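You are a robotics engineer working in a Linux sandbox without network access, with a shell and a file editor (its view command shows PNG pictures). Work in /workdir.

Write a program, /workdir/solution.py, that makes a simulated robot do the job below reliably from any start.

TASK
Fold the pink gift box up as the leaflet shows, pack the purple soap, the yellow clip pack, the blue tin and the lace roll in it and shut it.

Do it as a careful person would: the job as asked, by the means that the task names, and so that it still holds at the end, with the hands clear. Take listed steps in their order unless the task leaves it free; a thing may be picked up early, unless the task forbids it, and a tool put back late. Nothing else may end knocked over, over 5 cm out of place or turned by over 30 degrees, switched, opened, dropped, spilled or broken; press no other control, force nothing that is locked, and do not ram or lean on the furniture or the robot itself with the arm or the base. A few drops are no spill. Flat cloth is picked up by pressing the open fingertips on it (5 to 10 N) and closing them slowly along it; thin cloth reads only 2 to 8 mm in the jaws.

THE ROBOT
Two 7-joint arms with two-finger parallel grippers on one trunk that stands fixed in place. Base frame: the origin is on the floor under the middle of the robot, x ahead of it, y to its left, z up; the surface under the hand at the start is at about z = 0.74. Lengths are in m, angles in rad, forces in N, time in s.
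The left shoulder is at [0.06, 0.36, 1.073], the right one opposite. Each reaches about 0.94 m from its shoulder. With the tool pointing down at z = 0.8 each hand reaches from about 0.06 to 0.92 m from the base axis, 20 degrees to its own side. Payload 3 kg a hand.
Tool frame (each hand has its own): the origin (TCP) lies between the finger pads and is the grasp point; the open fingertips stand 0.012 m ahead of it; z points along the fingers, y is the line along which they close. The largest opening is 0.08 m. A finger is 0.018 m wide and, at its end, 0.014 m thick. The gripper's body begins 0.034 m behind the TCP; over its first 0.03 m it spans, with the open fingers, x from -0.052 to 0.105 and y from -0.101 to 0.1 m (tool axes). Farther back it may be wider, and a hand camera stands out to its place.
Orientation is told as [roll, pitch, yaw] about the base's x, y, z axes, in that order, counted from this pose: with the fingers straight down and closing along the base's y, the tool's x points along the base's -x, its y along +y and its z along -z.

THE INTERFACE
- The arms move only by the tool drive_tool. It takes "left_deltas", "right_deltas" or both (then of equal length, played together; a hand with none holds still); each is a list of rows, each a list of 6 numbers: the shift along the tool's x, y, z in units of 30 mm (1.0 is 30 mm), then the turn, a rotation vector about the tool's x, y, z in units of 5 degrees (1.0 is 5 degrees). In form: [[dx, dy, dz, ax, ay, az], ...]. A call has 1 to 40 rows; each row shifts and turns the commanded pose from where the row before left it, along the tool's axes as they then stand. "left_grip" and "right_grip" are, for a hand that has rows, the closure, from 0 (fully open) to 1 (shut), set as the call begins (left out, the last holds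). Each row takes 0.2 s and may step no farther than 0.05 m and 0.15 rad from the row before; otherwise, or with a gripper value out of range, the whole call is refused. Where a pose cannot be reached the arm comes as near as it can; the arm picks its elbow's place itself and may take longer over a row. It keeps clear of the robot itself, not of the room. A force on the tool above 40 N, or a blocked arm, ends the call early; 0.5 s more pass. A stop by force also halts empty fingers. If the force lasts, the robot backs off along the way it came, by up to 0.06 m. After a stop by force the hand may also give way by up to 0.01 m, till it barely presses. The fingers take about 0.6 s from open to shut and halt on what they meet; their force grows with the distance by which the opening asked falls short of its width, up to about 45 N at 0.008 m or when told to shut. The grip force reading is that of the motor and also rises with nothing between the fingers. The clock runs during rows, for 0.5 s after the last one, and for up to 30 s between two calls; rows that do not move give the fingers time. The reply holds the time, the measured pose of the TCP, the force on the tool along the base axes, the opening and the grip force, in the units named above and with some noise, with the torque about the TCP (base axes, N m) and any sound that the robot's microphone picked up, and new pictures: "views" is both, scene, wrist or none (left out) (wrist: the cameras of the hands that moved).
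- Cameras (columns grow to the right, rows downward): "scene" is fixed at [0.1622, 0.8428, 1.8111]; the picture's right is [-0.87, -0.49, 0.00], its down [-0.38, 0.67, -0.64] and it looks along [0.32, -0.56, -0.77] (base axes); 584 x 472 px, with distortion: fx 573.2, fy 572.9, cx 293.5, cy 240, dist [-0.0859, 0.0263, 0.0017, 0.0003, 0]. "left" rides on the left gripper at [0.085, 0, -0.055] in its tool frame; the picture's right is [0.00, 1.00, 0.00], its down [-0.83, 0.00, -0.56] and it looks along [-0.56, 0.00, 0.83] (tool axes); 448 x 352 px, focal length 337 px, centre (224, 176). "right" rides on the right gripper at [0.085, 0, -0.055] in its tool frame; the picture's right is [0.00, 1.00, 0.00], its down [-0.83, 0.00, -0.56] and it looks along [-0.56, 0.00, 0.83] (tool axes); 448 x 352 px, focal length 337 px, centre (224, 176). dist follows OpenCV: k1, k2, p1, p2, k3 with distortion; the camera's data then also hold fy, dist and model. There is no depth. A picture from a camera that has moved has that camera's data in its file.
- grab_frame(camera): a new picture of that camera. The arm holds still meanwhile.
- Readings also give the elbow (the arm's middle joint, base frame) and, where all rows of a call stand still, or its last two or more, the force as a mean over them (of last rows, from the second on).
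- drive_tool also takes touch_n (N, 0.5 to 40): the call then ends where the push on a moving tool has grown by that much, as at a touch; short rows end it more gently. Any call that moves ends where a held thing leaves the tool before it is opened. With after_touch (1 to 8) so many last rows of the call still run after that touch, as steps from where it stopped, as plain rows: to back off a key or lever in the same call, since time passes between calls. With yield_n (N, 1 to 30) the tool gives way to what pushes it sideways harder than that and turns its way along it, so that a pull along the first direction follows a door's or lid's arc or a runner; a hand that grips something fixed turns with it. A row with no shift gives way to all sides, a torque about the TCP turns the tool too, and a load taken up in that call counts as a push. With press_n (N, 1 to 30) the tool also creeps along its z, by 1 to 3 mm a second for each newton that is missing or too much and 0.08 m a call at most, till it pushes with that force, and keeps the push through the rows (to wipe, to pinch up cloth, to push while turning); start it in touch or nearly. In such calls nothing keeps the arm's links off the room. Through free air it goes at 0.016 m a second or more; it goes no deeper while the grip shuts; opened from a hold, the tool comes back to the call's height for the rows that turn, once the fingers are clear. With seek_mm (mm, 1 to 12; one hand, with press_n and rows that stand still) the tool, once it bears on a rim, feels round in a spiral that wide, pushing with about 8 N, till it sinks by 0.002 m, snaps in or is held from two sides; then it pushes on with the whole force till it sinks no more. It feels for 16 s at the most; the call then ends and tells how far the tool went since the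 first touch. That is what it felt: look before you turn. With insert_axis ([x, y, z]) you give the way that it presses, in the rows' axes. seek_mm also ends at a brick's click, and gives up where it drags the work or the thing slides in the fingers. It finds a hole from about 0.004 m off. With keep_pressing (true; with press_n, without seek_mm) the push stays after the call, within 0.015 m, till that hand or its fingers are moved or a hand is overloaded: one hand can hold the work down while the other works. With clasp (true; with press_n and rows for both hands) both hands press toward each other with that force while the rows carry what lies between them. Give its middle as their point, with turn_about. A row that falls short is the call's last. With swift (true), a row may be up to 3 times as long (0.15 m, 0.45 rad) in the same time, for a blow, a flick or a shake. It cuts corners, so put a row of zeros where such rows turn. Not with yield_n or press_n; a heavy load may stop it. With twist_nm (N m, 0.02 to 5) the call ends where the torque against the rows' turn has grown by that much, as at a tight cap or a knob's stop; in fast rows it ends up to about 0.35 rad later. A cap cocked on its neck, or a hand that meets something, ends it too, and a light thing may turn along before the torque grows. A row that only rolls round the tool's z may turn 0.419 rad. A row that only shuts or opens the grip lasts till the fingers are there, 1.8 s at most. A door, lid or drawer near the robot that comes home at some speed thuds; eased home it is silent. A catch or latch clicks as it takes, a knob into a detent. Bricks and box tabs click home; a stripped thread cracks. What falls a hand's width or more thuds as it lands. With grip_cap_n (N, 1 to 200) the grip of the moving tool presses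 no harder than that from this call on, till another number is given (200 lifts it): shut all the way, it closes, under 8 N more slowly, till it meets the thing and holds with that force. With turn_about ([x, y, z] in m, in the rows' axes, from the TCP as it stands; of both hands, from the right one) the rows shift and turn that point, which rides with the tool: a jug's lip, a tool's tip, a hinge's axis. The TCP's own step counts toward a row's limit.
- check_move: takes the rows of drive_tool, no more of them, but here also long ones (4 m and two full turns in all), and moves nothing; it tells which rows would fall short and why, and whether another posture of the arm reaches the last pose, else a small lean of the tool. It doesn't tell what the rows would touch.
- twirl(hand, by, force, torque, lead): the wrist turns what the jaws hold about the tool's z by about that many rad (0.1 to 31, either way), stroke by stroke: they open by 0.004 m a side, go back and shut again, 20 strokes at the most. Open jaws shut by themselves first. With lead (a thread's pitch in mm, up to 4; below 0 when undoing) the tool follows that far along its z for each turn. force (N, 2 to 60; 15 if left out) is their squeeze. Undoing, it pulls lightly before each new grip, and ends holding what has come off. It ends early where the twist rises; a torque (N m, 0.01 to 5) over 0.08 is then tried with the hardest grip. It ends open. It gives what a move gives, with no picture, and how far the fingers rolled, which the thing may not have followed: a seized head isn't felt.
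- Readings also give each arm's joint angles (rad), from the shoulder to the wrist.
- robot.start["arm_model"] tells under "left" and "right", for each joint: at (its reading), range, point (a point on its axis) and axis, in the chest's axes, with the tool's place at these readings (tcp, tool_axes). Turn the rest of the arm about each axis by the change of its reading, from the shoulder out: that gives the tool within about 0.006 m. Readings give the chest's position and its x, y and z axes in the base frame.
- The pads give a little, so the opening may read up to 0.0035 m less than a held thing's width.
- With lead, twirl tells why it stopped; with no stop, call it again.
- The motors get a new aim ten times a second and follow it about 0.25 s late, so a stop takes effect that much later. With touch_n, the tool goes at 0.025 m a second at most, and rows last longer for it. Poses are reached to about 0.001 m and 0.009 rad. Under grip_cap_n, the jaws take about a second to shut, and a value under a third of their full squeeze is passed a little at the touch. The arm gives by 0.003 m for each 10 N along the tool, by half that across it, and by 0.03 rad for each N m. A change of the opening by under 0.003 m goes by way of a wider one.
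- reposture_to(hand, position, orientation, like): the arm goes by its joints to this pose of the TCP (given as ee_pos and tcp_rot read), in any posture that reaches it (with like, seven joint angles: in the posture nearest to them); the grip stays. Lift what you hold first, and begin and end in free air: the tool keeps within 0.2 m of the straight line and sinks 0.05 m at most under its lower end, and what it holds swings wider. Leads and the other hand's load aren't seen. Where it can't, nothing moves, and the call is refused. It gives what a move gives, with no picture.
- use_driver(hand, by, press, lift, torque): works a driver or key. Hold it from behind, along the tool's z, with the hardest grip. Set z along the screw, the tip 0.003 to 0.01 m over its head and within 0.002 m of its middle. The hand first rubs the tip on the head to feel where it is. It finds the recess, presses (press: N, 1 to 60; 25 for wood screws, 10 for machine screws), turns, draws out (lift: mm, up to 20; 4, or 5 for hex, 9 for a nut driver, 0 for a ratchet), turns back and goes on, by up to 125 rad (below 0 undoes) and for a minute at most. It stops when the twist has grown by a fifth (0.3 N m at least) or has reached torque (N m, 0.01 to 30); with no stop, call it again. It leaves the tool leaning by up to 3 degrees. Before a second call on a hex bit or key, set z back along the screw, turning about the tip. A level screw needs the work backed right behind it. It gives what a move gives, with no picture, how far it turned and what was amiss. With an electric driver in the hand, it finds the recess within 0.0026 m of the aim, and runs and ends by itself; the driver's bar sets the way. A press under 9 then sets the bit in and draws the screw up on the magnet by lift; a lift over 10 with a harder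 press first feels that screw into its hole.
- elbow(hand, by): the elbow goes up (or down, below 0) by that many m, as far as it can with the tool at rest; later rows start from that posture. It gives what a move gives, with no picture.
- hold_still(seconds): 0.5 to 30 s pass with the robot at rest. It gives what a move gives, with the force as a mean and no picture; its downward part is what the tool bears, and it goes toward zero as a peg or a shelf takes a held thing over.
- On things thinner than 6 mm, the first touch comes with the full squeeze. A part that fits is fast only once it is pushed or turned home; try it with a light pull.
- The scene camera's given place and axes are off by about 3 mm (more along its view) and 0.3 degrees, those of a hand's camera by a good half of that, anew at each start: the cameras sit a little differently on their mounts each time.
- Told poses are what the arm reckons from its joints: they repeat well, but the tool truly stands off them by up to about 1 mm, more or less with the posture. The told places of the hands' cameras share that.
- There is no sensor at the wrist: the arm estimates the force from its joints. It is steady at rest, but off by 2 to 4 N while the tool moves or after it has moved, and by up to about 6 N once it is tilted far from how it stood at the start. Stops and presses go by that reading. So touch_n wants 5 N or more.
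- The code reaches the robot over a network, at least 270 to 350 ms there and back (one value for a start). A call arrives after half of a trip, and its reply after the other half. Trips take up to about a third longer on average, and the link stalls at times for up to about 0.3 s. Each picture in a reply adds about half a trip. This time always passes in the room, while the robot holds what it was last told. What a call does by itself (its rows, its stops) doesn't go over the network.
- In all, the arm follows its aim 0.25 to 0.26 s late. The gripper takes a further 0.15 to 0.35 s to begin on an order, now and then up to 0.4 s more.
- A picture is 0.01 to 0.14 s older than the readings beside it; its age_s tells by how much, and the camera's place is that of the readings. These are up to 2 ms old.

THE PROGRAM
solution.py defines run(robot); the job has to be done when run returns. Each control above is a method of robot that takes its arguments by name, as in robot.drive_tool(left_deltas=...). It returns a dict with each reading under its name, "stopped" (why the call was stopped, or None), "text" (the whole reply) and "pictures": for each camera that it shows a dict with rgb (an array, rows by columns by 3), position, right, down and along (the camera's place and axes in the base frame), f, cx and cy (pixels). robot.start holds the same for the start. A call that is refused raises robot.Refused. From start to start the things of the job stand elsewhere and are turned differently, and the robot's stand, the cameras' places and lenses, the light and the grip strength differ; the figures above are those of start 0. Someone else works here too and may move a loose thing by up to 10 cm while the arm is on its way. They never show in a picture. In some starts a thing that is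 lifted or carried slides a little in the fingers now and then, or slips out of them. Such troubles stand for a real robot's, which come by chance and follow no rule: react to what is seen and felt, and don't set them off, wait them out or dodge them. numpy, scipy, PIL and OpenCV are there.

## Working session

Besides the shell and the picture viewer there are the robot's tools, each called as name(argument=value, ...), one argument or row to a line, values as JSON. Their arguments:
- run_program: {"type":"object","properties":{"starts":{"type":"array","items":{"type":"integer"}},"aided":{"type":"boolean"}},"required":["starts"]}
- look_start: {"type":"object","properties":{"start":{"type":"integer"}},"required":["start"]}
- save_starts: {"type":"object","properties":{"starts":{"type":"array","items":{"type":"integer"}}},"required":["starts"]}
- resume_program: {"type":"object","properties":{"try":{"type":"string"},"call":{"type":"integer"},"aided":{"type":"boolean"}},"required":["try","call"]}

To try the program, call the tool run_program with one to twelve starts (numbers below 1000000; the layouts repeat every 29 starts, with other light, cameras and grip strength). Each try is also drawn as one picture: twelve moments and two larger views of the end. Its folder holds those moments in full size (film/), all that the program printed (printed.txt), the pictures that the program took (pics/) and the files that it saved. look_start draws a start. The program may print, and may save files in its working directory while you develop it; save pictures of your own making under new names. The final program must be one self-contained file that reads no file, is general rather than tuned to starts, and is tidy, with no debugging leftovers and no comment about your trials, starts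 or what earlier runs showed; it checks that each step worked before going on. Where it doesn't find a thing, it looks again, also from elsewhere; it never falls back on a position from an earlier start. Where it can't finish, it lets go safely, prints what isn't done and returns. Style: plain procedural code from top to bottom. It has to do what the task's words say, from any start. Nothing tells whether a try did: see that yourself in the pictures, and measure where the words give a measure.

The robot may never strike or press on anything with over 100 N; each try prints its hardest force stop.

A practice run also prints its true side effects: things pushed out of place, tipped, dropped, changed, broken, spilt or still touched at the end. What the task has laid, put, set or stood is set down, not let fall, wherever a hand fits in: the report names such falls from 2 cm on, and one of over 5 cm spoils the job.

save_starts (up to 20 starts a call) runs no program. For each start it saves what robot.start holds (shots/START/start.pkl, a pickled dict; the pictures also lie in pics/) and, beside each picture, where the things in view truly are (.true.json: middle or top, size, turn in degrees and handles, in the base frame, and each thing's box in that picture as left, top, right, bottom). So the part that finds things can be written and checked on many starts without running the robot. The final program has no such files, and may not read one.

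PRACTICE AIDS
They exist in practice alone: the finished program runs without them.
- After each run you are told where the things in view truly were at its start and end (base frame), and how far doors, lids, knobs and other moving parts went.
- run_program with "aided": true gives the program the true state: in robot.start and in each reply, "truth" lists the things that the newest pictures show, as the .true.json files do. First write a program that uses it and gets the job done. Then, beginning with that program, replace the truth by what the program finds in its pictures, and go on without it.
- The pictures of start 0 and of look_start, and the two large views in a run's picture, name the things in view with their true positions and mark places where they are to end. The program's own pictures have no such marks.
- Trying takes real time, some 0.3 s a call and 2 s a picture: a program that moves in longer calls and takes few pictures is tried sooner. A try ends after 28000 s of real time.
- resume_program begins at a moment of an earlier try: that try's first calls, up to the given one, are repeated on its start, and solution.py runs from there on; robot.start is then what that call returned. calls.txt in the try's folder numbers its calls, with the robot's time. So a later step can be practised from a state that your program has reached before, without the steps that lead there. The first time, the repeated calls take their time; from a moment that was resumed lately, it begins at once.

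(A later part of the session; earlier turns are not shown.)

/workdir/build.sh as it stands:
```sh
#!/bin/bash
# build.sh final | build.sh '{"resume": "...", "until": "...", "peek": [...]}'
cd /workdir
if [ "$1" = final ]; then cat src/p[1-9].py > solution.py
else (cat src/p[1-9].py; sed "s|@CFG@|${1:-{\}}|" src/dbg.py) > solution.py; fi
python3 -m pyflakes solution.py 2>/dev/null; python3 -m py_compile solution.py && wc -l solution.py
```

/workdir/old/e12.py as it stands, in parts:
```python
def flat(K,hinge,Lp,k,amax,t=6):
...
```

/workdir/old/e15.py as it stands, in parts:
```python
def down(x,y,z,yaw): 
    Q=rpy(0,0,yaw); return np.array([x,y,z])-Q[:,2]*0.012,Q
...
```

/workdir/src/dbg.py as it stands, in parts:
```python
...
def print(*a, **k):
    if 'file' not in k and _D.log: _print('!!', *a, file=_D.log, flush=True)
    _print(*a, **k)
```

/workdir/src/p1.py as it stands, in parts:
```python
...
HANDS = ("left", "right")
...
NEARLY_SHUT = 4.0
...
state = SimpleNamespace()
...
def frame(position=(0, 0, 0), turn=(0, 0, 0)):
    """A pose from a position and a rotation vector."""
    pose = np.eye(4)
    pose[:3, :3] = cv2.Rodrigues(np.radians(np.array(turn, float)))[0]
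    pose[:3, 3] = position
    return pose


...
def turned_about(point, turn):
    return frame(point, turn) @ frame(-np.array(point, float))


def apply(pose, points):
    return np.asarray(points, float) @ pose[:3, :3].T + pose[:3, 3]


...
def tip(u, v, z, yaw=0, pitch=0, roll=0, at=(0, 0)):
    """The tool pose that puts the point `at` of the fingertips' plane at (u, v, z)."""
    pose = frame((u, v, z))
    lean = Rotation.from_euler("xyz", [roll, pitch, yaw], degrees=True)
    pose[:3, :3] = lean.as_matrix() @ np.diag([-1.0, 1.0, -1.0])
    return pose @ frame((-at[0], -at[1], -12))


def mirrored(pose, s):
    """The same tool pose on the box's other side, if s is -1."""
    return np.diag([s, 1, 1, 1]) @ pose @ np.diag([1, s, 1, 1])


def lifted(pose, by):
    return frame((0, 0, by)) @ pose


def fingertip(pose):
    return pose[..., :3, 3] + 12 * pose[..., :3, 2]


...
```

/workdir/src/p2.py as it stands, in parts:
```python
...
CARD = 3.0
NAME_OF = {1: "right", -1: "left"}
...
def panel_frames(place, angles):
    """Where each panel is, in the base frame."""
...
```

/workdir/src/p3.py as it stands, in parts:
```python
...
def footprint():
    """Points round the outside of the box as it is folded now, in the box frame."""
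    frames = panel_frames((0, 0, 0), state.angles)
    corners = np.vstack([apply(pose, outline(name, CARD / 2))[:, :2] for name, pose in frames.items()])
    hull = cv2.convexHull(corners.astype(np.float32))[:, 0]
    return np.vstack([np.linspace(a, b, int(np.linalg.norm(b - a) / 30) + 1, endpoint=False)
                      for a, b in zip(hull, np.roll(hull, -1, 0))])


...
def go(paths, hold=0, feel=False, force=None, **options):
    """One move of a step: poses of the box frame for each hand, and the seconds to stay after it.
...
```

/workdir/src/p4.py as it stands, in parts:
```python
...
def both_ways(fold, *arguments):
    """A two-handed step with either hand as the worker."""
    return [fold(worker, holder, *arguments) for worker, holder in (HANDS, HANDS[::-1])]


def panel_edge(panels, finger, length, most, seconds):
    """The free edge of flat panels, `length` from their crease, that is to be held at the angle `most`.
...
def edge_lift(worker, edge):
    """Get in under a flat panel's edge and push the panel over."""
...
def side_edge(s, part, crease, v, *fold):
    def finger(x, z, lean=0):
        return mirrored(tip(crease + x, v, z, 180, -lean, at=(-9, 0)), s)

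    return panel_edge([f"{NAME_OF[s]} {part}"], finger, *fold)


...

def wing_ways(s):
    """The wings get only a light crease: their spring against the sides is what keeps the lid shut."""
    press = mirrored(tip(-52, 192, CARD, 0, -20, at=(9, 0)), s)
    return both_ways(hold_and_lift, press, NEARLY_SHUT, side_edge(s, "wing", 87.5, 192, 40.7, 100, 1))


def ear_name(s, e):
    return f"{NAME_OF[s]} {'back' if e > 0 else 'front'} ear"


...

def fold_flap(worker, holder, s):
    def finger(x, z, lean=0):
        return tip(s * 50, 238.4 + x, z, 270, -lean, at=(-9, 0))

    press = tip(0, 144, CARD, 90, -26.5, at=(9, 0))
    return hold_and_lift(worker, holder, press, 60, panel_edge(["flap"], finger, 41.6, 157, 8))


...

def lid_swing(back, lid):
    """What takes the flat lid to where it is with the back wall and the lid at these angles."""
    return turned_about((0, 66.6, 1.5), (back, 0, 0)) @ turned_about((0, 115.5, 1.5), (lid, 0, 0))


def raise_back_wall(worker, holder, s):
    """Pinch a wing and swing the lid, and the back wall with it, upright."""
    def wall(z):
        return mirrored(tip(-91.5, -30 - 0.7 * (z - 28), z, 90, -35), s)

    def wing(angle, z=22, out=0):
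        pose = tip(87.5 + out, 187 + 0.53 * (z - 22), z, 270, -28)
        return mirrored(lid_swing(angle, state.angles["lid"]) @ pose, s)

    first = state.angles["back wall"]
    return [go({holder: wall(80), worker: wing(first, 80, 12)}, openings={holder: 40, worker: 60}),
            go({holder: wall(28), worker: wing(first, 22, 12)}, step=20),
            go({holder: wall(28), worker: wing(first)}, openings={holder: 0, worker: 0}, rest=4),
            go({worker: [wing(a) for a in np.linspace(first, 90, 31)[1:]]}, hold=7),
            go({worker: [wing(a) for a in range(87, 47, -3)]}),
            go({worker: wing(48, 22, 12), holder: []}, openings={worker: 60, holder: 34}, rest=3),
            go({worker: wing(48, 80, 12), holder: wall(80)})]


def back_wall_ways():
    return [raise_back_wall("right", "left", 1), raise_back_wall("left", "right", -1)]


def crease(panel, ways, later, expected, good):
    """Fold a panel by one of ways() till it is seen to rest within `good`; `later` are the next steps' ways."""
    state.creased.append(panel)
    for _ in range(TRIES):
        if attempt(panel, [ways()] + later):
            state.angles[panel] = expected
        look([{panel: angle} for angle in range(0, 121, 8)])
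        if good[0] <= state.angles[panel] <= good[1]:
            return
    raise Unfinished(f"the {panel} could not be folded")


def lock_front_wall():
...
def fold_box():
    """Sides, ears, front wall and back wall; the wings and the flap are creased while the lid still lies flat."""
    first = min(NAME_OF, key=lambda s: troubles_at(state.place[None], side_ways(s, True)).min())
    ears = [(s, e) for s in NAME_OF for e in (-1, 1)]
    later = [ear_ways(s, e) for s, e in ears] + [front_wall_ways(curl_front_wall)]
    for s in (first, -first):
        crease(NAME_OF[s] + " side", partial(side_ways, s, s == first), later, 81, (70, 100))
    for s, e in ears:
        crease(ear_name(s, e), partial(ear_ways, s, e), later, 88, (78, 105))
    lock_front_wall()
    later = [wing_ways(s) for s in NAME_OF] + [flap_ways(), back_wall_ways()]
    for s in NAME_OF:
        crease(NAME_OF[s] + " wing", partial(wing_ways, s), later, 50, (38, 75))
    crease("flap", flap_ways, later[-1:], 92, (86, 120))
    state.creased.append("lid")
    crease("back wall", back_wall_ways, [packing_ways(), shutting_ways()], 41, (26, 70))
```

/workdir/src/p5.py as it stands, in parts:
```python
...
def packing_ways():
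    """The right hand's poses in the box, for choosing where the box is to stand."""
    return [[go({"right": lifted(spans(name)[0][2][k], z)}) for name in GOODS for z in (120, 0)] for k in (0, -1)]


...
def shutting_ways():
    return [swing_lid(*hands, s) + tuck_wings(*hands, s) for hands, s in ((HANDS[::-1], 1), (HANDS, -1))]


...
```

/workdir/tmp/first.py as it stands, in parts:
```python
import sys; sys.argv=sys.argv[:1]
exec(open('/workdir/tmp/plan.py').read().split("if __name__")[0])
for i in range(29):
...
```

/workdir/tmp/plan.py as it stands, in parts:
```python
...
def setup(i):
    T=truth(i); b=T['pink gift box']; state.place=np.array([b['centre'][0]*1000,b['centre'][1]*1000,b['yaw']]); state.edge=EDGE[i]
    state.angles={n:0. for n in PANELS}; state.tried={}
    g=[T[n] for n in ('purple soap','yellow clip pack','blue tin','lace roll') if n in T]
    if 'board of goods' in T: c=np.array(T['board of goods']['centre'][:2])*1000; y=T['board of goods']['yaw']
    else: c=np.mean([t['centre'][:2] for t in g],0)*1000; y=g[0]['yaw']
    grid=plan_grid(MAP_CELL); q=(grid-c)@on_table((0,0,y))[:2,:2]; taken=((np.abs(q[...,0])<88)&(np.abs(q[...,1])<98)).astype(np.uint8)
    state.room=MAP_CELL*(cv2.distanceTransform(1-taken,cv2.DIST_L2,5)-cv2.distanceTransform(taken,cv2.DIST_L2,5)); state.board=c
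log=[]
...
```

View /workdir/tmp/m0.png

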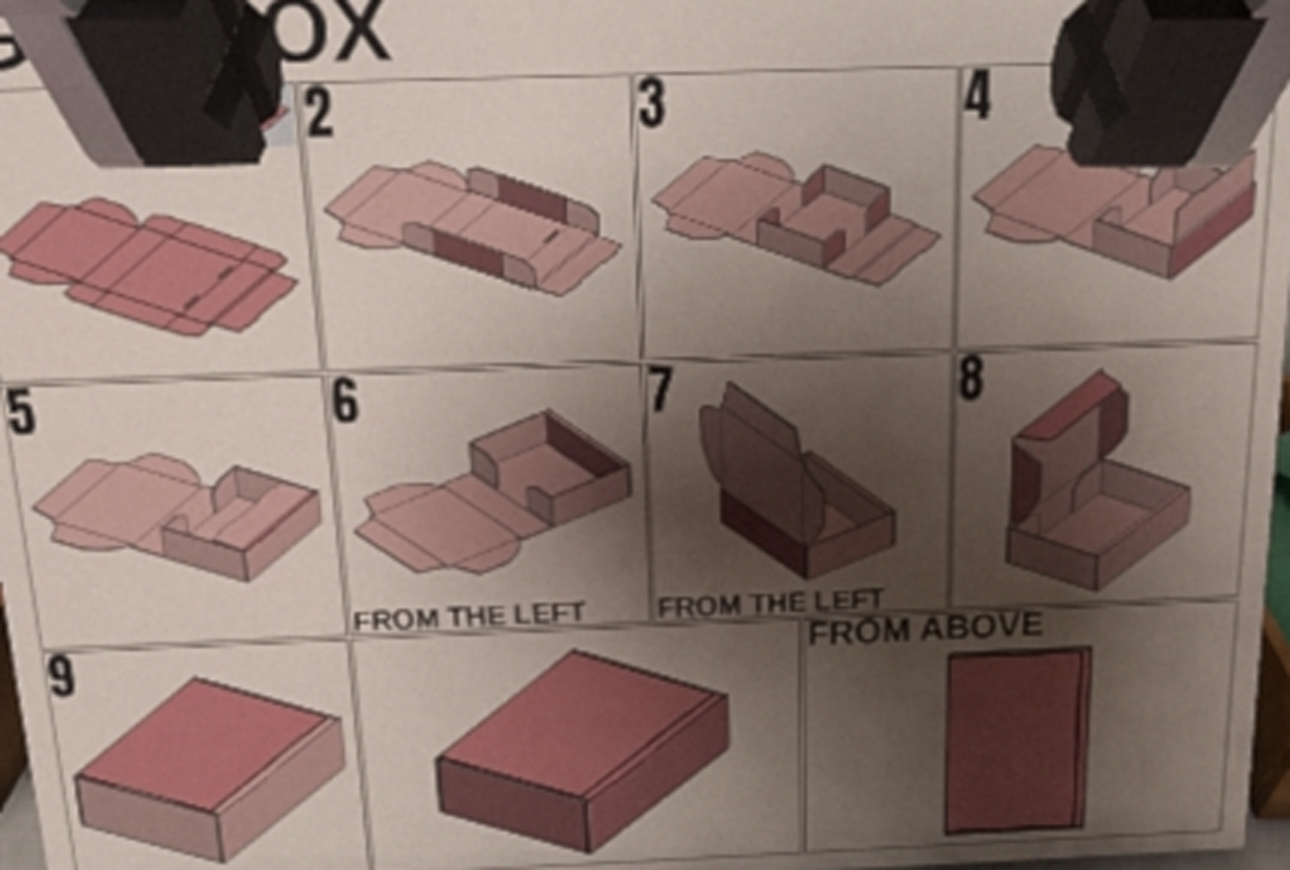

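```bash
cd /workdir
sed -n 1,300p src/p2.py
```

```text
# ---------------------------------------------------------------- the card

CARD = 3.0
NAME_OF = {1: "right", -1: "left"}


def rectangle(u0, u1, v0, v1):
    return [(u0, v0), (u1, v0), (u1, v1), (u0, v1)]


def describe_panels():
    """For each panel: its parent, a point of its crease, the way it runs from there, its outline."""
    panels = {
        "base": (None, None, None, rectangle(-91.5, 91.5, -66.6, 66.6)),
        "front wall": ("base", (0, -66.7), (0, -1), rectangle(-93, 93, -115.7, -66.7)),
        "wall top": ("front wall", (0, -115.7), (0, -1), rectangle(-89, 89, -122.2, -115.7)),
        "inner wall": ("wall top", (0, -122.2), (0, -1), [
            (86.5, -169), (89, -122.2), (-89, -122.2), (-86.5, -169), (-67, -169), (-67, -172),
            (-33, -172), (-33, -169), (33, -169), (33, -172), (67, -172), (67, -169)]),
        "back wall": ("base", (0, 66.6), (0, 1), rectangle(-91.5, 91.5, 66.6, 115.5)),
        "lid": ("back wall", (0, 115.5), (0, 1), rectangle(-88.2, 88.2, 115.5, 238.4)),
        "flap": ("lid", (0, 238.4), (0, 1), [(-82, 238.4), (82, 238.4), (71, 280), (-71, 280)]),
    }
    for s, name in NAME_OF.items():
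        def placed(outline):
            return [(s * u, v) for u, v in outline[::s]]
        side = name + " side"
        panels[side] = ("base", (s * 91.5, 0), (s, 0), placed(rectangle(91.5, 141, -64, 64)))
        panels[name + " front ear"] = (side, (0, -63), (0, -1), placed(
            [(95, -123), (128, -123), (139, -102), (139, -63), (95, -63)]))
        panels[name + " back ear"] = (side, (0, 63), (0, 1), placed(
            [(95, 63), (139, 63), (139, 100), (128, 120), (95, 120)]))
        panels[name + " wing"] = ("lid", (s * 87.5, 0), (s, 0), placed(
            [(87.5, 120.3), (101.5, 127.5), (114.4, 141), (128.2, 167), (128.2, 217), (87.5, 232.3)]))
    return panels


PANELS = describe_panels()


def panel_frames(place, angles):
    """Where each panel is, in the base frame."""
    frames = {}
    for name, (parent, crease, way, _) in PANELS.items():
        if parent is None:
            frames[name] = on_table(place)
        else:
            axis = np.array([way[1], -way[0], 0.0])
            frames[name] = frames[parent] @ turned_about((*crease, CARD / 2), axis * angles[name])
    return frames


def outline(name, z, spacing=None):
    """A panel's corners at that height, or points along its edges with their outward normals."""
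    corners = np.array([(u, v, z) for u, v in PANELS[name][3]], float)
    if spacing is None:
        return corners
    points, normals = [], []
    for a, b in zip(corners, np.roll(corners, -1, 0)):
        length = np.linalg.norm(b - a)
        count = max(1, int(length / spacing))
        points += [a + (b - a) * (k + 0.5) / count for k in range(count)]
        normals += [np.cross(b - a, (0, 0, 1)) / length] * count
    return np.array(points), np.array(normals)


EDGE_POINTS = {(name, z): outline(name, z, 4.0) for name in PANELS for z in (0.0, CARD)}


# ---------------------------------------------------------------- pictures

HAND_BLOCKS = [((-22, 22), (-103, 103), (-110, -32)), ((-54, 107), (-22, 22), (-97, -43)),
               ((-75, 75), (-90, 90), (-330, -105))]
LOAD_BLOCK = ((-38, 38), (-38, 38), (-5, 23))


def block_corners(block):
    return np.array([(x, y, z) for x in block[0] for y in block[1] for z in block[2]], float)


def camera(view, mount=None):
    mount = state.mount[view.hand] if mount is None else mount
    return view.told @ frame(mount[:3], mount[3:])


def pixels(view, points, eye=None):
    eye = camera(view) if eye is None else eye
    seen = (points - eye[:3, 3]) @ eye[:3, :3]
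    return view.focal * seen[..., :2] / np.maximum(seen[..., 2:], 5) + view.centre


def on_plane(view, spots, z):
    """Where the rays through these pixels meet the level plane z over the table."""
    eye = camera(view)
    rays = np.insert((spots - view.centre) / view.focal, 2, 1, axis=-1) @ eye[:3, :3].T
    return eye[:3, 3] + rays * (TABLE_Z + z - eye[2, 3]) / np.minimum(rays[..., 2:], -0.01)


def fill(image, spots, value):
    cv2.fillPoly(image, [np.round(np.clip(spots, -4000, 4000) * 16).astype(np.int32)], value, shift=4)


def sample(image, spots):
    """The image's values at these pixels, 0 outside it."""
    return cv2.remap(image, spots.astype(np.float32), None, cv2.INTER_LINEAR, borderValue=0)


def make_view(hand, picture):
    """A hand camera's picture with its geometry, its colours and the part the hands leave free."""
    told = frame(np.array(picture["position"]) * 1000)
    told[:3, :3] = np.column_stack([picture["right"], picture["down"], picture["along"]])
    view = SimpleNamespace(hand=hand, told=told, focal=picture["f"],
                           centre=np.array([picture["cx"], picture["cy"]]) - 0.5)
    rgb = cv2.GaussianBlur(picture["rgb"].astype(np.float32), (0, 0), 0.6)
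    if hand not in state.white:
        state.white[hand] = table_colour(rgb)
    view.rgb = rgb / state.white[hand]
    red, green, blue = np.moveaxis(view.rgb, 2, 0)
    view.tint = red + 0.7 * blue - 1.7 * green
    view.pink = np.clip(((view.tint - 3) / (green + 10) - 0.08) / 0.2, 0, 1) * (blue < 1.1 * red + 2)
    view.free = np.ones(red.shape, np.uint8)
    for owner in HANDS:
        gap = opening(owner) / 2
        blocks = [((-12, 10), (s * (gap - 3), s * (gap + 27)), (-45, 13)) for s in (-1, 1)]
        blocks += [LOAD_BLOCK] * state.pinching[owner]
        for block in blocks + (HAND_BLOCKS if owner != hand else []):
            corners = apply(tool_pose(owner), block_corners(block))
            if ((corners - told[:3, 3]) @ told[:3, 2]).min() > 5:
                fill(view.free, cv2.convexHull(pixels(view, corners).astype(np.float32))[:, 0], 0)
    grid = np.stack(np.meshgrid(np.arange(red.shape[1]), np.arange(red.shape[0])), -1)
    view.rays = np.insert((grid - view.centre) / view.focal, 2, 1, axis=-1).astype(np.float32)
    view.ground = on_plane(view, grid, 0)
    return view


def table_colour(rgb):
    """The commonest hue among a picture's bright pixels, as factors on red, green and blue."""
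    bright = rgb[rgb[..., 1] > 0.6 * np.percentile(rgb[..., 1], 90)] + 1
    hues = np.log(bright / bright[:, 1:2])
    counts, reds, blues = np.histogram2d(hues[:, 0], hues[:, 2], 50, [(-0.3, 0.3)] * 2)
    i, j = np.unravel_index(cv2.GaussianBlur(counts, (0, 0), 1.5).argmax(), counts.shape)
    near = np.abs(hues - (reds[i], 0, blues[j])).max(1) < 0.06
    return np.exp(np.median(hues[near], 0)).astype(np.float32)


def new_views():
    return [make_view(hand, picture) for hand, picture in state.reply["pictures"].items() if hand in HANDS]


MAP_CORNER, MAP_CELL = (100, -560), 4.0


def plan_grid(cell):
    """Points that cover the table, rows along x and columns along y."""
    xs, ys = np.arange(MAP_CORNER[0], 1000, cell), np.arange(MAP_CORNER[1], 800, cell)
    return np.stack(np.meshgrid(xs, ys, indexing="ij"), -1)


def from_above(view, image, grid, z=0.0):
    points = np.concatenate([grid, np.full(grid.shape[:2] + (1,), TABLE_Z + z)], -1)
    return sample(image.astype(np.float32), pixels(view, points))


def plain_background(view):
    """The pixels behind which there is only the table, so that pink there is the box."""
    x, y = view.ground[..., 0], view.ground[..., 1]
    return (x > state.edge + 3) & (x < state.edge + TABLE_DEPTH + 10) & (y > -340) & (y < 750)


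# ---------------------------------------------------------------- finding the box

BACKGROUND, CUT_EDGE = -1, -2


def draw(view, place, angles):
    """For each pixel the number of the panel whose pink face shows there, and each panel's face."""
    into_camera = np.linalg.inv(camera(view))
    labels = np.full(view.free.shape, BACKGROUND, np.int16)
    nearness = np.zeros(view.free.shape, np.float32)
    shown = {}
    for number, (name, pose) in enumerate(panel_frames(place, angles).items()):
        low, high = (apply(into_camera @ pose, outline(name, z)) for z in (0.0, CARD))
        shown[name] = CARD if (high[0] - low[0]) @ high[0] < 0 else 0.0
        faces = [(number, high), (number, low[::-1])]
        faces += [(CUT_EDGE, np.array([low[k - 1], low[k], high[k], high[k - 1]])) for k in range(len(low))]
        for label, corners in faces:
            (ax, ay, az), (bx, by, bz) = corners[1] - corners[0], corners[2] - corners[1]
            normal = np.array([ay * bz - az * by, az * bx - ax * bz, ax * by - ay * bx])
            if normal @ corners[0] > -1e-6 or corners[:, 2].max() < 5:
                continue
            spots = view.focal * corners[:, :2] / np.maximum(corners[:, 2:], 5) + view.centre
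            left, top = np.maximum(spots.min(0), 0).astype(int)
            right, bottom = np.maximum(spots.max(0) + 2, 0).astype(int)
            window = np.s_[top:bottom, left:right]
            inside = np.zeros(labels[window].shape, np.uint8)
            if inside.size:
                fill(inside, spots - (left, top), 1)
                near = view.rays[window] @ (normal / (normal @ corners[0])).astype(np.float32)
                near *= 1.002 if label >= 0 else 1.0
                front = (inside > 0) & (near > nearness[window])
                nearness[window][front] = near[front]
                labels[window][front] = label
    return labels, shown


def known_pixels(view, labels):
    """The pixels whose colour the drawing can tell."""
    known = (view.free > 0) & (plain_background(view) | (labels != BACKGROUND))
    if state.packing:
        corners = apply(box_frame(), block_corners(((-88, 88), (-58, 66), (3, 30))))
        inside = np.zeros(labels.shape, np.uint8)
        fill(inside, cv2.convexHull(pixels(view, corners).astype(np.float32))[:, 0], 1)
        known &= (inside == 0) | (labels < 0) | (view.pink > 0.5)
    return known


def agreement(views, place, angles):
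    """Pink pixels that the box so drawn explains, less those it wrongly claims."""
    total = 0.0
    for view in views:
        labels = draw(view, place, angles)[0]
        gain = np.where(plain_background(view), 2 * view.pink - 1, view.pink - 1) * view.free
        total += gain[labels >= 0].sum()
    return total


def mismatch(views, sliver=5):
    """The share of the box's picture that disagrees with its drawing, slivers of so many pixels aside."""
    wrong = area = 0
    for view in views:
        labels = draw(view, state.place, state.angles)[0]
        known = known_pixels(view, labels)
        differs = (known & (np.abs((labels >= 0) - view.pink) > 0.7)).astype(np.uint8)
        wrong += cv2.morphologyEx(differs, cv2.MORPH_OPEN, np.ones((sliver, sliver), np.uint8)).sum()
        area += (known & (labels >= 0)).sum()
    return wrong / (area + 3000)


def edge_matches(view, reach):
    """For points on the panels' outlines, the nearby pixel where the pink ends."""
    labels, shown = draw(view, state.place, state.angles)
    known = known_pixels(view, labels)
    bare = (known & (labels < 0)).astype(np.float32)
    offsets = np.arange(-reach - 2, reach + 2.1, 0.5)
    matches = []
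    for number, (name, pose) in enumerate(panel_frames(state.place, state.angles).items()):
        points, outward = EDGE_POINTS[name, shown[name]]
        spots = pixels(view, apply(pose, points))
        along = pixels(view, apply(pose, points + np.cross(outward, (0, 0, 1)))) - spots
        across = pixels(view, apply(pose, points + outward)) - spots
        normals = along[:, ::-1] * (1, -1) / (np.linalg.norm(along, axis=1, keepdims=True) + 1e-9)
        normals *= np.sign((normals * across).sum(1))[:, None]
        line = spots[:, None] + offsets[:, None] * normals[:, None]
        face = (known & (labels == number)).astype(np.float32)
        good = sample(face, (spots - 2 * normals)[:, None])[:, 0] > 0.7
        good &= sample(bare, (spots + 1.5 * normals)[:, None])[:, 0] > 0.5
        good &= sample(view.free.astype(np.float32), line).min(1) > 0.9
        tint, pink = sample(view.tint, line), sample(view.pink, line)
        fall = (tint[:, 2:-6] - tint[:, 6:-2]) / (np.abs(tint[:, :-8]) + 3) * (pink[:, :-8] > 0.5)
        best = (fall * (1 - 0.3 * np.abs(offsets[4:-4]) / reach))[:, 1:-1].argmax(1) + 1
        before, peak, after = (fall[np.arange(len(best)), best + k] for k in (-1, 0, 1))
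        fine = np.clip((before - after) / np.minimum(before - 2 * peak + after, -1e-3) / 2, -1, 1)
        found = spots + (offsets[4:-4][best] + fine / 2)[:, None] * normals
        good &= peak > 0.25
        if good.any():
            matches.append((name, points[good], normals[good], found[good]))
    return matches


def fit(views, loose=(), calibrate=False, reaches=(10, 6, 4, 3), give=20.0):
    """Refine the box's place, the angles named and, if asked, the cameras' mounts."""
    def unpack(values):
        angles = dict(state.angles, **dict(zip(loose, values[3:])))
        mounts = dict(zip(HANDS, values[-12:].reshape(2, 6))) if calibrate else state.mount
        return values[:3], angles, mounts

    def errors(values):
        place, angles, mounts = unpack(values)
        frames = panel_frames(place, angles)
        parts = [np.zeros(0)]
        for view, found in zip(views, matches):
            eye = camera(view, mounts[view.hand])
            parts += [((pixels(view, apply(frames[name], points), eye) - spots) * normals).sum(1)
                      for name, points, normals, spots in found]
        return np.concatenate(parts)

    values = np.array([*state.place, *(state.angles[name] for name in loose)], float)
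    prior, doubt = values.copy(), [give, give, give / 2] + [3] * len(loose)
    if calibrate:
        values = np.concatenate([values] + [state.mount[hand] for hand in HANDS])
        prior = np.append(prior, np.zeros(12))
        doubt += [0.4, 0.4, 0.4, 0.04, 0.04, 0.04] * 2
    stiffness = 1 / np.array(doubt) ** 2
    for reach in reaches:
        matches = [edge_matches(view, reach) for view in views]
        now = errors(values)
        slopes = np.column_stack([(errors(values + 0.05 * one) - now) / 0.05 for one in np.eye(len(values))])
        change = np.zeros(len(values))
```

```bash
cd /workdir && for d in runs/08[4-9]* runs/09[0-3]*; do [ -f $d/log.txt ] && echo "$d $(grep -E '^(left wing|back wall|purple soap|shut) \(call' $d/log.txt | tr '\n' ' ')"; done | tail -30; cat tmp/plan.py | head -70; ls tmp/mock.py
```

```text
runs/088_start35 left wing (call 173, real 414) back wall (call 228, real 513) purple soap (call 320, real 718) shut (call 334, real 744) 
runs/088_start39 left wing (call 172, real 417) back wall (call 214, real 501) purple soap (call 306, real 701) shut (call 320, real 731) 
runs/088_start40 left wing (call 194, real 517) back wall (call 247, real 619) purple soap (call 353, real 848) shut (call 367, real 881) 
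runs/088_start42 left wing (call 157, real 419) back wall (call 214, real 521) purple soap (call 307, real 707) shut (call 321, real 740) 
runs/088_start46 left wing (call 167, real 481) back wall (call 245, real 643) purple soap (call 350, real 875) shut (call 371, real 920) 
runs/088_start47 left wing (call 193, real 536) back wall (call 240, real 623) purple soap (call 342, real 841) shut (call 356, real 872) 
runs/088_start48 left wing (call 170, real 480) back wall (call 226, real 587) purple soap (call 321, real 789) shut (call 344, real 836) 
runs/088_start49 left wing (call 200, real 533) back wall (call 255, real 638) purple soap (call 350, real 849) shut (call 364, real 881) 
runs/088_start50 left wing (call 175, real 469) back wall (call 219, real 552) purple soap (call 322, real 765) shut (call 336, real 796) 
runs/088_start67 left wing (call 178, real 441) back wall (call 229, real 540) purple soap (call 321, real 746) shut (call 335, real 774) 
runs/089_start29 purple soap (call 249, real 546) shut (call 337, real 736) 
runs/090_start29 purple soap (call 249, real 1) 
runs/091_start113 left wing (call 202, real 557) back wall (call 266, real 721) purple soap (call 292, real 788) shut (call 363, real 973) 
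runs/091_start51 left wing (call 178, real 478) back wall (call 233, real 641) purple soap (call 267, real 737) shut (call 347, real 937) 
runs/091_start52 left wing (call 172, real 493) back wall (call 215, real 613) purple soap (call 243, real 716) shut (call 322, real 921) 
runs/091_start53 left wing (call 207, real 579) back wall (call 261, real 726) purple soap (call 285, real 791) shut (call 359, real 992) 
runs/091_start54 left wing (call 202, real 536) back wall (call 250, real 674) purple soap (call 273, real 750) shut (call 348, real 936) 
runs/091_start56 left wing (call 180, real 479) back wall (call 224, real 607) purple soap (call 247, real 694) shut (call 320, real 873) 
runs/091_start57 left wing (call 189, real 528) back wall (call 243, real 703) purple soap (call 266, real 786) shut (call 337, real 969) 
runs/091_start59 left wing (call 174, real 480) back wall (call 217, real 610) purple soap (call 240, real 691) shut (call 323, real 897) 
runs/091_start61 left wing (call 194, real 560) back wall (call 250, real 736) purple soap (call 274, real 814) shut (call 348, real 998) 
runs/091_start62 left wing (call 177, real 478) back wall (call 227, real 621) purple soap (call 250, real 708) shut (call 330, real 902) 
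runs/091_start63 left wing (call 178, real 480) back wall (call 221, real 608) purple soap (call 244, real 694) shut (call 318, real 873) 
runs/091_start82 left wing (call 165, real 480) back wall (call 219, real 631) purple soap (call 242, real 725) shut (call 313, real 909) 
runs/093_start130 left wing (call 198, real 568) back wall (call 243, real 664) purple soap (call 276, real 750) shut (call 349, real 928) 
runs/093_start51 left wing (call 177, real 565) back wall (call 230, real 692) purple soap (call 253, real 763) shut (call 327, real 946) 
runs/093_start53 left wing (call 219, real 680) back wall (call 274, real 811) purple soap (call 298, real 875) shut (call 379, real 1075) 
runs/093_start56 left wing (call 189, real 567) back wall (call 239, real 686) purple soap (call 262, real 751) shut (call 342, real 958) 
runs/093_start59 left wing (call 175, real 553) back wall (call 217, real 658) purple soap (call 240, real 715) shut (call 323, real 938) 
runs/093_start62 left wing (call 194, real 538) back wall (call 244, real 650) purple soap (call 270, real 715) shut (call 341, real 890) 
import sys,pickle,glob,time,json
exec(''.join(open(f'/workdir/src/{p}.py').read() for p in ('p1','p2','p3','p4','p5')))
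sys.path.insert(0,'/workdir/tmp'); from lay import truth
np.set_printoptions(precision=0,suppress=True,linewidth=200)
EDGE={0:300,1:300,2:300,3:250,4:250,5:400,6:250,7:400,8:250,9:350,10:300,11:300,12:250,13:350,14:300,15:350,16:300,17:350,18:300,19:250,20:250,21:350,22:400,23:350,24:350,25:300,26:300,27:300,28:250}
def setup(i):
    T=truth(i); b=T['pink gift box']; state.place=np.array([b['centre'][0]*1000,b['centre'][1]*1000,b['yaw']]); state.edge=EDGE[i]
    state.angles={n:0. for n in PANELS}; state.tried={}
    g=[T[n] for n in ('purple soap','yellow clip pack','blue tin','lace roll') if n in T]
    if 'board of goods' in T: c=np.array(T['board of goods']['centre'][:2])*1000; y=T['board of goods']['yaw']
    else: c=np.mean([t['centre'][:2] for t in g],0)*1000; y=g[0]['yaw']
    grid=plan_grid(MAP_CELL); q=(grid-c)@on_table((0,0,y))[:2,:2]; taken=((np.abs(q[...,0])<88)&(np.abs(q[...,1])<98)).astype(np.uint8)
    state.room=MAP_CELL*(cv2.distanceTransform(1-taken,cv2.DIST_L2,5)-cv2.distanceTransform(taken,cv2.DIST_L2,5)); state.board=c
log=[]
def perform(moves,**k): pass
def drive(*a,**k): pass
def look(*a): pass
def rehearse(*a): return True
_carry=carry_to
def carry_to(t):
    state.place=np.array(t,float); log.append(f'[{t[0]-state.edge:.0f},{t[1]:.0f},{t[2]:.0f}]')
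def crease(panel,ways,later,expected,good):
    ways=ways() if callable(ways) else ways
    k=choose_way([ways]+later); sh=snapshots(ways[k]); g=arms_gap({h:box_frame()@np.array([x[h] for x in sh]) for h in HANDS}).min() if len(sh[0])==2 else 99
    log.append(f"{''.join(w[0] for w in panel.split())}:{troubles_at(state.place[None],ways).min()+box_trouble(box_frame()[None])[0]:.0f}"+(f"(g{g:.0f})" if g<35 else '')+(f"w{k}" if panel=='flap' else '')); state.angles[panel]=expected
def lock_front_wall():
    ways=front_wall_ways(curl_front_wall)
    crease('front wall',ways,[],90,0); state.angles.update({'wall top':80,'inner wall':99})
if __name__=='__main__':
  for i in (map(int,sys.argv[1:]) if sys.argv[1:] else range(29)):
    setup(i); state.creased=[]; log=[]; state.margin=14; t=time.time(); fold_box()
    state.margin=54; crease('p',packing_ways(),[shutting_ways()],0,0); T=truth(i)
    state.lying={n:SimpleNamespace(place=np.array([*np.array(T[n]['centre'][:2])*1000,T[n]['yaw']]),level=8) for n in GOODS if n in T}
    for n in list(state.lying):
        h,G,y=best_grip(n,state.lying[n]); g,w=G.pose,G.width; state.room,keep=state.room*0+999,state.room
        log.append(f"{h[0]}{hand_trouble(h,g[None,None])[0]:.0f}/{clash([g],w,n):.0f}"+(f"s{G.shift}" if G.shift else "")+(f"w{w}" if w<min(80,GOODS[n].across+18) else "")); state.room=keep; del state.lying[n]
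    state.margin=0; crease('s',shutting_ways(),[],0,0)
    print(i,state.edge,' '.join(log),f'{time.time()-t:.0f}s')ls: cannot access 'tmp/mock.py': No such file or directory
```

```bash
cd /workdir && python3 - <<'E'
import re
p=open('src/p4.py').read()
old=p[p.index('def wing_ways(s):'):p.index('def ear_name')]
p=p.replace(old,'')
old=p[p.index('def fold_flap('):p.index('def crease(')]
new='''def lid_swing(back, lid):
    """What takes the flat lid to where it is with the back wall and the lid at these angles."""
    return turned_about((0, 66.6, 1.5), (back, 0, 0)) @ turned_about((0, 115.5, 1.5), (lid, 0, 0))


def fold_back_wall(hand, s, v):
    """Pinch a side at v and stand the box on its back, so that the table folds the back wall against the ears."""
    def wall(z, angle=0):
        return mirrored(lid_swing(-angle, 0) @ tip(91.5, v - 0.7 * (z - 28), z, 90, -35), s)

    return [go({hand: wall(80)}, openings={hand: 40}),
            go({hand: wall(28)}, step=20),
            go({hand: wall(28)}, openings={hand: 0}, rest=4),
            go({hand: [wall(28, a) for a in range(3, 91, 3)]}, hold=7),
            go({hand: [wall(28, a) for a in range(87, -1, -3)]}),
            go({hand: []}, openings={hand: 34}, rest=3),
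            go({hand: wall(80)}, step=20)]


def back_wall_ways():
    return [fold_back_wall(hand, s, v) for v in (-10, 20) for hand in HANDS for s in NAME_OF]


def rock_and_lift(worker, holder, press, width, edge):
    """Like hold_and_lift on the raised lid: the holder rocks the whole box back till the lid lies on the table."""
    spot = fingertip(press) + (0, 12, 0)
    tilts = np.linspace(max(state.angles["back wall"], 40) + 14, 3, 18)
    arc = [frame(apply(lid_swing(tilt, 0), spot) - spot) @ press for tilt in tilts]
    above = edge.finger(edge.length + 16, 150)
    return [go({holder: arc[0], worker: above}, openings={holder: width, worker: NEARLY_SHUT}),
            go({holder: arc[1:]}),
            go({holder: lifted(press, -8)}, step=2, rest=2, force=(0, 0, -27) - 5 * edge.inward),
            *edge_lift(worker, edge),
            go({worker: above}), go({holder: [press] + arc[::-1]})]


def wing_ways(s):
    """The wings get only a light crease: their spring against the sides is what keeps the lid shut."""
    press = mirrored(tip(-52, 202, CARD, 0, -20, at=(9, 0)), s)
    return both_ways(rock_and_lift, press, NEARLY_SHUT, side_edge(s, "wing", 87.5, 198, 40.7, 100, 1))


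def fold_flap(worker, holder, s):
    def finger(x, z, lean=0):
        return tip(s * 50, 238.4 + x, z, 270, -lean, at=(-9, 0))

    press = tip(0, 146, CARD, 90, -10, at=(9, 0))
    return rock_and_lift(worker, holder, press, 60, panel_edge(["flap"], finger, 41.6, 157, 8))


def flap_ways():
    return [fold_flap("left", "right", -1), fold_flap("right", "left", 1)]


'''
p=p.replace(old,new)
p=p.replace('''    """Sides, ears, front wall and back wall; the wings and the flap are creased while the lid still lies flat."""''','''    """Sides, ears, front wall, back wall, wings and flap, in the leaflet's order."""''')
old=p[p.index('    later = [wing_ways(s) for s in NAME_OF] + [flap_ways(), back_wall_ways()]'):]
new='''    state.creased.append("lid")
    later = [wing_ways(s) for s in NAME_OF] + [flap_ways()]
    crease("back wall", back_wall_ways, later, 41, (26, 60))
    for s in NAME_OF:
        crease(NAME_OF[s] + " wing", partial(wing_ways, s), later, 50, (38, 75))
    crease("flap", flap_ways, [packing_ways(), shutting_ways()], 92, (86, 120))
'''
p=p.replace(old,new)
open('src/p4.py','w').write(p)
p=open('src/p3.py').read()
old='''    """Points round the outside of the box as it is folded now, in the box frame."""
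    frames = panel_frames((0, 0, 0), state.angles)
'''
new='''    """Points round the table space that the box needs, in the box frame; till it is packed, with its lid laid down."""
    frames = panel_frames((0, 0, 0), state.angles if state.packing else state.angles | {"back wall": 0})
'''
assert old in p
open('src/p3.py','w').write(p.replace(old,new))
E
cat > tmp/plan2.py <<'E'
import sys
src=open('/workdir/tmp/plan.py').read()
exec(src[:src.index("if __name__")])
for i in map(int,sys.argv[1:]):
    setup(i); state.creased=[]; log=[]; state.margin=14; state.packing=False; t=time.time(); fold_box()
    state.margin=54; state.packing=True; crease('p',packing_ways(),[shutting_ways()],0,0)
    state.margin=0; crease('s',shutting_ways(),[],0,0)
    k=max(j for j,x in enumerate(log) if x.startswith('fw'))
    print(i,state.edge,' '.join(log[k:]),f'{time.time()-t:.0f}s',flush=True)
E
sed -i "s/(f\"w{k}\" if panel=='flap' else '')/(f\"w{k}\" if panel in('flap','back wall') else '')/" tmp/plan.py
nproc; time (seq 0 28 | OMP_NUM_THREADS=1 OPENBLAS_NUM_THREADS=1 xargs -P 4 -n 4 python3 tmp/plan2.py | sort -n)
```

```text
2
0 300 fw:-3 bw:1w1 [60,220,-120] rw:-5 lw:-4 f:-5w1 p:0 [216,100,-70] s:-0 10s
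1 300 fw:-6 bw:-0w1 [60,80,-130] rw:-6 lw:-5 f:-5w1 p:4 [216,100,-70] s:-0 12s
2 300 fw:-3 bw:1w1 [60,160,-130] rw:-6 lw:-5 f:-6w1 p:14 [216,100,-70] s:-0 11s
3 250 fw:-6 bw:-1w5 [72,80,-130] rw:-7 lw:-7 f:-7w1 [252,100,-70] p:-0 s:13 10s
4 250 fw:-6 bw:-1w5 [60,220,-120] rw:-6 lw:-6 f:-6w1 [252,120,-70] p:-0 [252,100,-70] s:13 10s
5 400 fw:-4 bw:13w5 rw:1 [60,200,-130] lw:-1 f:-2w1 p:4 [108,100,-70] s:-1 12s
6 250 fw:-6 bw:-1w5 [72,100,-130] rw:-7 lw:-7 f:-7w1 [252,100,-70] p:-0 s:13 11s
7 400 fw:3 [60,320,-130] bw:1w1 rw:-1(g33) lw:-0(g34) f:-2w1 [120,180,-60] p:1 [108,120,-70] s:2(g32) 11s
8 250 fw:-5 bw:-1w5 [60,260,-120] rw:-6 lw:-5 f:-3w1 [84,120,-60] p:-2 [276,160,-60] s:20 11s
9 350 fw:-3 [60,360,-130] bw:-0w5 rw:-2(g31) lw:-1(g32) f:-3w1 [192,160,-60] p:1 s:12 9s
10 300 fw:-3 bw:1w1 [60,200,-130] rw:-5 lw:-5 f:-6w1 [216,120,-70] p:0 s:2(g32) 9s
11 300 fw:-3 bw:1w1 [60,140,-130] rw:-6 lw:-5 f:-6w1 p:12 [216,100,-70] s:-0 12s
12 250 fw:-6 bw:-1w5 [60,200,-110] rw:-6 lw:-6 f:-5w1 [276,160,-60] p:1 [252,100,-70] s:13 9s
13 350 fw:-4 [60,360,-130] bw:-0w5 rw:-2(g31) lw:-1(g32) f:-3w1 [168,100,-70] p:-0 s:-0 9s
14 300 fw:-6 bw:-2w1 [60,260,-110] rw:-4 lw:-3 f:-3w1 p:1 [240,140,-60] s:5 10s
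15 350 fw:-6 bw:-1w1 [60,360,-130] rw:-2(g31) lw:-1(g32) f:-3w1 [168,200,-60] p:1 [192,140,-60] s:3 14s
16 300 fw:-3 bw:1w1 [60,200,-130] rw:-5 lw:-5 f:-6w1 [216,100,-70] p:-0 s:-0 10s
17 350 fw:-4 [60,360,-130] bw:-0w5 rw:-2(g31) lw:-1(g32) f:-3w1 [168,100,-70] p:-0 s:-0 8s
18 300 fw:-3 bw:1w1 [60,220,-130] rw:-5 lw:-5 f:-6w1 [216,100,-70] p:-0 s:-0 6s
19 250 fw:-6 bw:-1w5 [60,120,-120] rw:-7 lw:-7 f:-6w1 [252,100,-70] p:-0 s:13 5s
20 250 fw:-6 bw:-1w5 [60,220,-120] rw:-6 lw:-6 f:-6w1 [276,160,-60] p:1 [252,100,-70] s:13 14s
21 350 fw:-6 bw:-0w1 [60,120,-130] rw:-4 lw:-4 f:-4w1 p:1 [168,100,-70] s:-0 8s
22 400 fw:-4 [60,320,-130] bw:1w1 rw:-1(g33) lw:-0(g34) f:-2w1 [108,100,-70] p:-0 s:-1 5s
23 350 fw:-6 bw:-1w5 [60,160,-130] rw:-4 lw:-3 f:-4w1 p:6 [168,100,-70] s:-0 3s
24 350 fw:-4 [60,360,-130] bw:-0w5 rw:-2(g31) lw:-1(g32) f:-3w1 [168,100,-70] p:-0 s:-0 10s
25 300 fw:10 [108,360,-130] bw:-1w5 rw:-2(g31) lw:-1(g32) f:-3w1 [240,180,-60] p:1 [216,120,-70] s:2(g32) 6s
26 300 fw:-5 bw:-1w1 [60,240,-130] rw:-5 lw:-4 f:-6w1 [240,140,-60] p:1 s:5 7s
27 300 fw:-5 bw:-1w1 [60,300,-130] rw:-5 lw:-4 f:-5w1 [216,160,-70] p:1 [216,100,-70] s:-0 5s
28 250 fw:-6 bw:-1w5 [60,240,-120] rw:-6 lw:-6 f:-6w1 [276,160,-60] p:1 [252,100,-70] s:13 11s
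real	1m16.615s
user	2m20.737s
sys	0m6.546s
```

```bash
cd /workdir && for d in runs/093*; do echo "$d $(grep -E '^(right wing) \(call' $d/log.txt | tr '\n' ' ') $(grep -B1 -E '^(right wing) \(call' $d/log.txt | head -1)"; done; ls runs/093_start59 | grep ck_ | tr '\n' ' '; diff <(cat old/src_092/p[1-9].py) old/solution_094.py | head -60
```

```text
runs/093_start130 right wing (call 167, real 500)    look v23 c167 t=496 at[492,138,-50] mm=0.000 err[0.1,-0.6,0.3] FW=89/89 WT=52/84 IW=76/95
runs/093_start51 right wing (call 152, real 507)    look v19 c152 t=448 at[532,73,-88] mm=0.000 err[-0.3,-0.2,-0.3] FW=89 WT=25 IW=100
runs/093_start53 right wing (call 196, real 629)    look v21 c196 t=559 at[516,70,-79] mm=0.000 err[1.8,-0.3,0.1] FW=89 WT=82/81 IW=52
runs/093_start56 right wing (call 155, real 482)    look v21 c155 t=445 at[492,178,-50] mm=0.000 err[0.8,-1.1,0.2] FW=90/89 WT=48/85 IW=99/94
runs/093_start59 right wing (call 145, real 473)    look v19 c145 t=428 at[506,36,-57] mm=0.000 err[1.2,-0.3,0.2] FW=89/89 WT=48/84 IW=74/95
runs/093_start62 right wing (call 163, real 465)    look v21 c163 t=462 at[486,61,-50] mm=0.000 err[-1.6,0.5,0.0] FW=89/89 WT=80/85 IW=50/94
ck_0.pkl ck_105.pkl ck_145.pkl ck_155.pkl ck_175.pkl ck_197.pkl ck_217.pkl ck_227.pkl ck_239.pkl ck_240.pkl ck_26.pkl ck_265.pkl ck_296.pkl ck_3.pkl ck_309.pkl ck_323.pkl ck_338.pkl ck_373.pkl ck_392.pkl ck_47.pkl ck_57.pkl ck_69.pkl ck_81.pkl ck_93.pkl 867c867
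< def go(paths, hold=0, feel=False, force=None, unless=bool, **options):
---
> def go(paths, hold=0, feel=False, force=None, **options):
872d871
<     The move is left out if unless() is true when its turn comes.
875c874,881
<     return SimpleNamespace(paths=paths, hold=hold, feel=feel, force=force, unless=unless, options=options)
---
>     return SimpleNamespace(paths=paths, hold=hold, feel=feel, force=force, skips=[], options=options)
> 
> 
> def unless(condition, *moves):
>     """These moves, each to be left out if condition() is true when its turn comes."""
>     for one in moves:
>         one.skips.append(condition)
>     return moves
1073c1079
<         if one.unless():
---
>         if any(skip() for skip in one.skips):
1137,1139d1142
<     def raised_already():
<         return sum(state.angles[panel] for panel in edge.panels) > 12
< 
1141,1148c1144,1150
<     moves = [go({worker: [finger(length - 22, 20), finger(length - 22, CARD + 4)]}, step=20),
<              go({worker: finger(length - 22, CARD - FEEL_DEPTH)}, step=1.5, rest=1, feel=True),
<              go({worker: [finger(length - 22, 8), finger(length + 4, 8)]}, step=10),
<              go({worker: [finger(length + 4, 0.8), finger(length - 6, 0.8)]}, step=1.5, rest=2, force=14 * edge.inward),
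<              go({worker: [finger(length * cos(a) - 6, 0.8 + length * sin(a)) for a in range(0, most + 1, 3)]}, hold=seconds)]
<     for one in moves:
<         one.unless = raised_already
<     return moves
---
>     return unless(
>         lambda: sum(state.angles[panel] for panel in edge.panels) > 12,
>         go({worker: [finger(length - 22, 20), finger(length - 22, CARD + 4)]}, step=20),
>         go({worker: finger(length - 22, CARD - FEEL_DEPTH)}, step=1.5, rest=1, feel=True),
>         go({worker: [finger(length - 22, 8), finger(length + 4, 8)]}, step=10),
>         go({worker: [finger(length + 4, 0.8), finger(length - 6, 0.8)]}, step=1.5, rest=2, force=14 * edge.inward),
>         go({worker: [finger(length * cos(a) - 6, 0.8 + length * sin(a)) for a in range(0, most + 1, 3)]}, hold=seconds))
1160d1161
<         out = arm + np.interp(angle, (152, 176), (0, 14))
1162c1163
<         return finger(out * cos(angle) + off * sin(angle), 1.5 + out * sin(angle) - off * cos(angle), lean(angle))
---
>         return finger(arm * cos(angle) + off * sin(angle), 1.5 + arm * sin(angle) - off * cos(angle), lean(angle))
1291,1292c1292
<         return go({worker: [astride(14, lean=a) for a in (*range(most), *[most] * 4, *range(most, -1, -1))]},
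<                   rest=2, unless=lambda: tabs_home() or opening(worker) < 11.5)
---
>         return go({worker: [astride(14, lean=a) for a in (*range(most), *[most] * 4, *range(most, -1, -1))]}, rest=2)
1295,1304c1295,1311
<     latch = [go({worker: astride(14, -60)}, openings={worker: 18}, step=2, rest=2, unless=tabs_home),
<              go({worker: astride(14)}, openings={worker: 0}, step=2, rest=4, unless=tabs_home), rock(5), rock(9),
<              go({worker: []}, grip_cap_n=7, rest=4, unless=tabs_home),
<              go({worker: astride(3)}, step=1.5, rest=3, unless=tabs_home),
<              go({worker: []}, rest=2, force=(0, 0, -28), hold=2, unless=tabs_home),
<              go({worker: astride(3)}, openings={worker: 12}, rest=8, unless=tabs_home)]
```

```bash
cd /workdir && ./build.sh '{"resume":"/workdir/runs/093_start59/ck_145.pkl","until":"purple soap","peek":["back wall","right wing","flap"],"show":["back wall","lid","right wing","left wing","flap","left side","right side"]}'
```

```text
1938 solution.py
```

resume_program(
  try="093_start59",
  call=145,
  aided=true,
)

```text
start 59: the program ran to its end; ended at 604 s after 77 calls; force stops 0; side effects: none; picture: runs/095_start59/film.png
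truly, at the start (base frame, m): pink gift box middle [0.549, 0.064, 0.741], turned -19.0 degrees; purple soap middle [0.709, -0.2, 0.757], turned -38.0 degrees; pink gift box inside top [0.55, 0.065, 0.743], turned -19.0 degrees; yellow clip pack middle [0.776, -0.252, 0.756], turned -38.0 degrees; blue tin middle [0.72, -0.323, 0.757], turned -38.0 degrees; lace roll middle [0.653, -0.272, 0.757], turned -38.0 degrees; pink gift box right back ear middle [0.688, 0.111, 0.741], turned to 0.0 degrees (shut 90.0, open 0.0); pink gift box right lid wing middle [0.708, 0.199, 0.741], turned to 0.0 degrees (shut 90.0, open 0.0); pink gift box back wall middle [0.579, 0.15, 0.741], turned to -0.0 degrees (shut 90.0, open 0.0); pink gift box lid middle [0.607, 0.231, 0.741], turned to -0.0 degrees (shut 90.0, open 0.0); pink gift box right side middle [0.659, 0.025, 0.741], turned to 0.0 degrees (shut 90.0, open 0.0); box leaflet middle [0.918, 0.103, 0.873], turned -94.0 degrees; pink gift box lid flap middle [0.634, 0.308, 0.741], turned to 0.0 degrees (shut 90.0, open 0.0); pink gift box left lid wing middle [0.509, 0.268, 0.741], turned to 0.0 degrees (shut 90.0, open 0.0); pink gift box left back ear middle [0.469, 0.188, 0.741], turned to 0.0 degrees (shut 90.0, open 0.0); pink gift box right front ear middle [0.628, -0.062, 0.741], turned to -0.0 degrees (shut 90.0, open 0.0)
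truly, at the end (base frame, m): pink gift box middle [0.372, 0.071, 0.783], turned -130.0 degrees; purple soap middle [0.709, -0.2, 0.757], turned -38.0 degrees; pink gift box inside top [0.373, 0.07, 0.783], turned -130.0 degrees; yellow clip pack middle [0.776, -0.252, 0.756], turned -38.0 degrees; blue tin middle [0.72, -0.323, 0.757], turned -38.0 degrees; lace roll middle [0.653, -0.272, 0.757], turned -38.0 degrees; pink gift box wall top middle [0.357, 0.083, 0.861], turned to 84.4 degrees (shut 90.0, open 0.0); pink gift box left side middle [0.442, 0.131, 0.802], turned to 89.7 degrees (shut 90.0, open 0.0); pink gift box front wall middle [0.343, 0.095, 0.844], turned to 89.4 degrees (shut 90.0, open 0.0); pink gift box inner wall middle [0.348, 0.091, 0.84], turned to 94.7 degrees (shut 90.0, open 0.0); pink gift box right lid wing middle [0.435, -0.111, 0.756], turned to 52.2 degrees (shut 90.0, open 0.0); pink gift box left back ear middle [0.462, 0.078, 0.763], turned to 89.4 degrees (shut 90.0, open 0.0); pink gift box right side middle [0.324, -0.009, 0.802], turned to 88.9 degrees (shut 90.0, open 0.0); pink gift box right back ear middle [0.38, -0.02, 0.763], turned to 88.8 degrees (shut 90.0, open 0.0); pink gift box lid middle [0.496, -0.034, 0.742], turned to -0.0 degrees (shut 90.0, open 0.0); pink gift box lid flap middle [0.559, -0.086, 0.742], turned to 0.2 degrees (shut 90.0, open 0.0)
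truly, parts that move: pink gift box right back ear turns from 90 (shut) to 0 (open) degrees: 0 at the start, -1.6 to 151.9 on the way, 88.8 at the end; pink gift box right lid wing turns from 90 (shut) to 0 (open) degrees: 0 at the start, -0.1 to 96.1 on the way, 52.2 at the end; pink gift box back wall turns from 90 (shut) to 0 (open) degrees: -0 at the start, -0.6 to 87.7 on the way, 38.6 at the end; pink gift box lid turns from 90 (shut) to 0 (open) degrees: -0 at the start, -0.1 to 1.6 on the way, -0 at the end; pink gift box right side turns from 90 (shut) to 0 (open) degrees: 0 at the start, 0 to 135.1 on the way, 88.9 at the end; pink gift box lid flap turns from 90 (shut) to 0 (open) degrees: 0 at the start, 0 to 0.2 on the way, 0.2 at the end; pink gift box left lid wing turns from 90 (shut) to 0 (open) degrees: 0 at the start, 0 to 0.4 on the way, 0.4 at the end; pink gift box left back ear turns from 90 (shut) to 0 (open) degrees: 0 at the start, -0.5 to 154.7 on the way, 89.4 at the end
Stopped: the box could not be made out. Not done: folding the box, packing the goods, shutting the lid.
```

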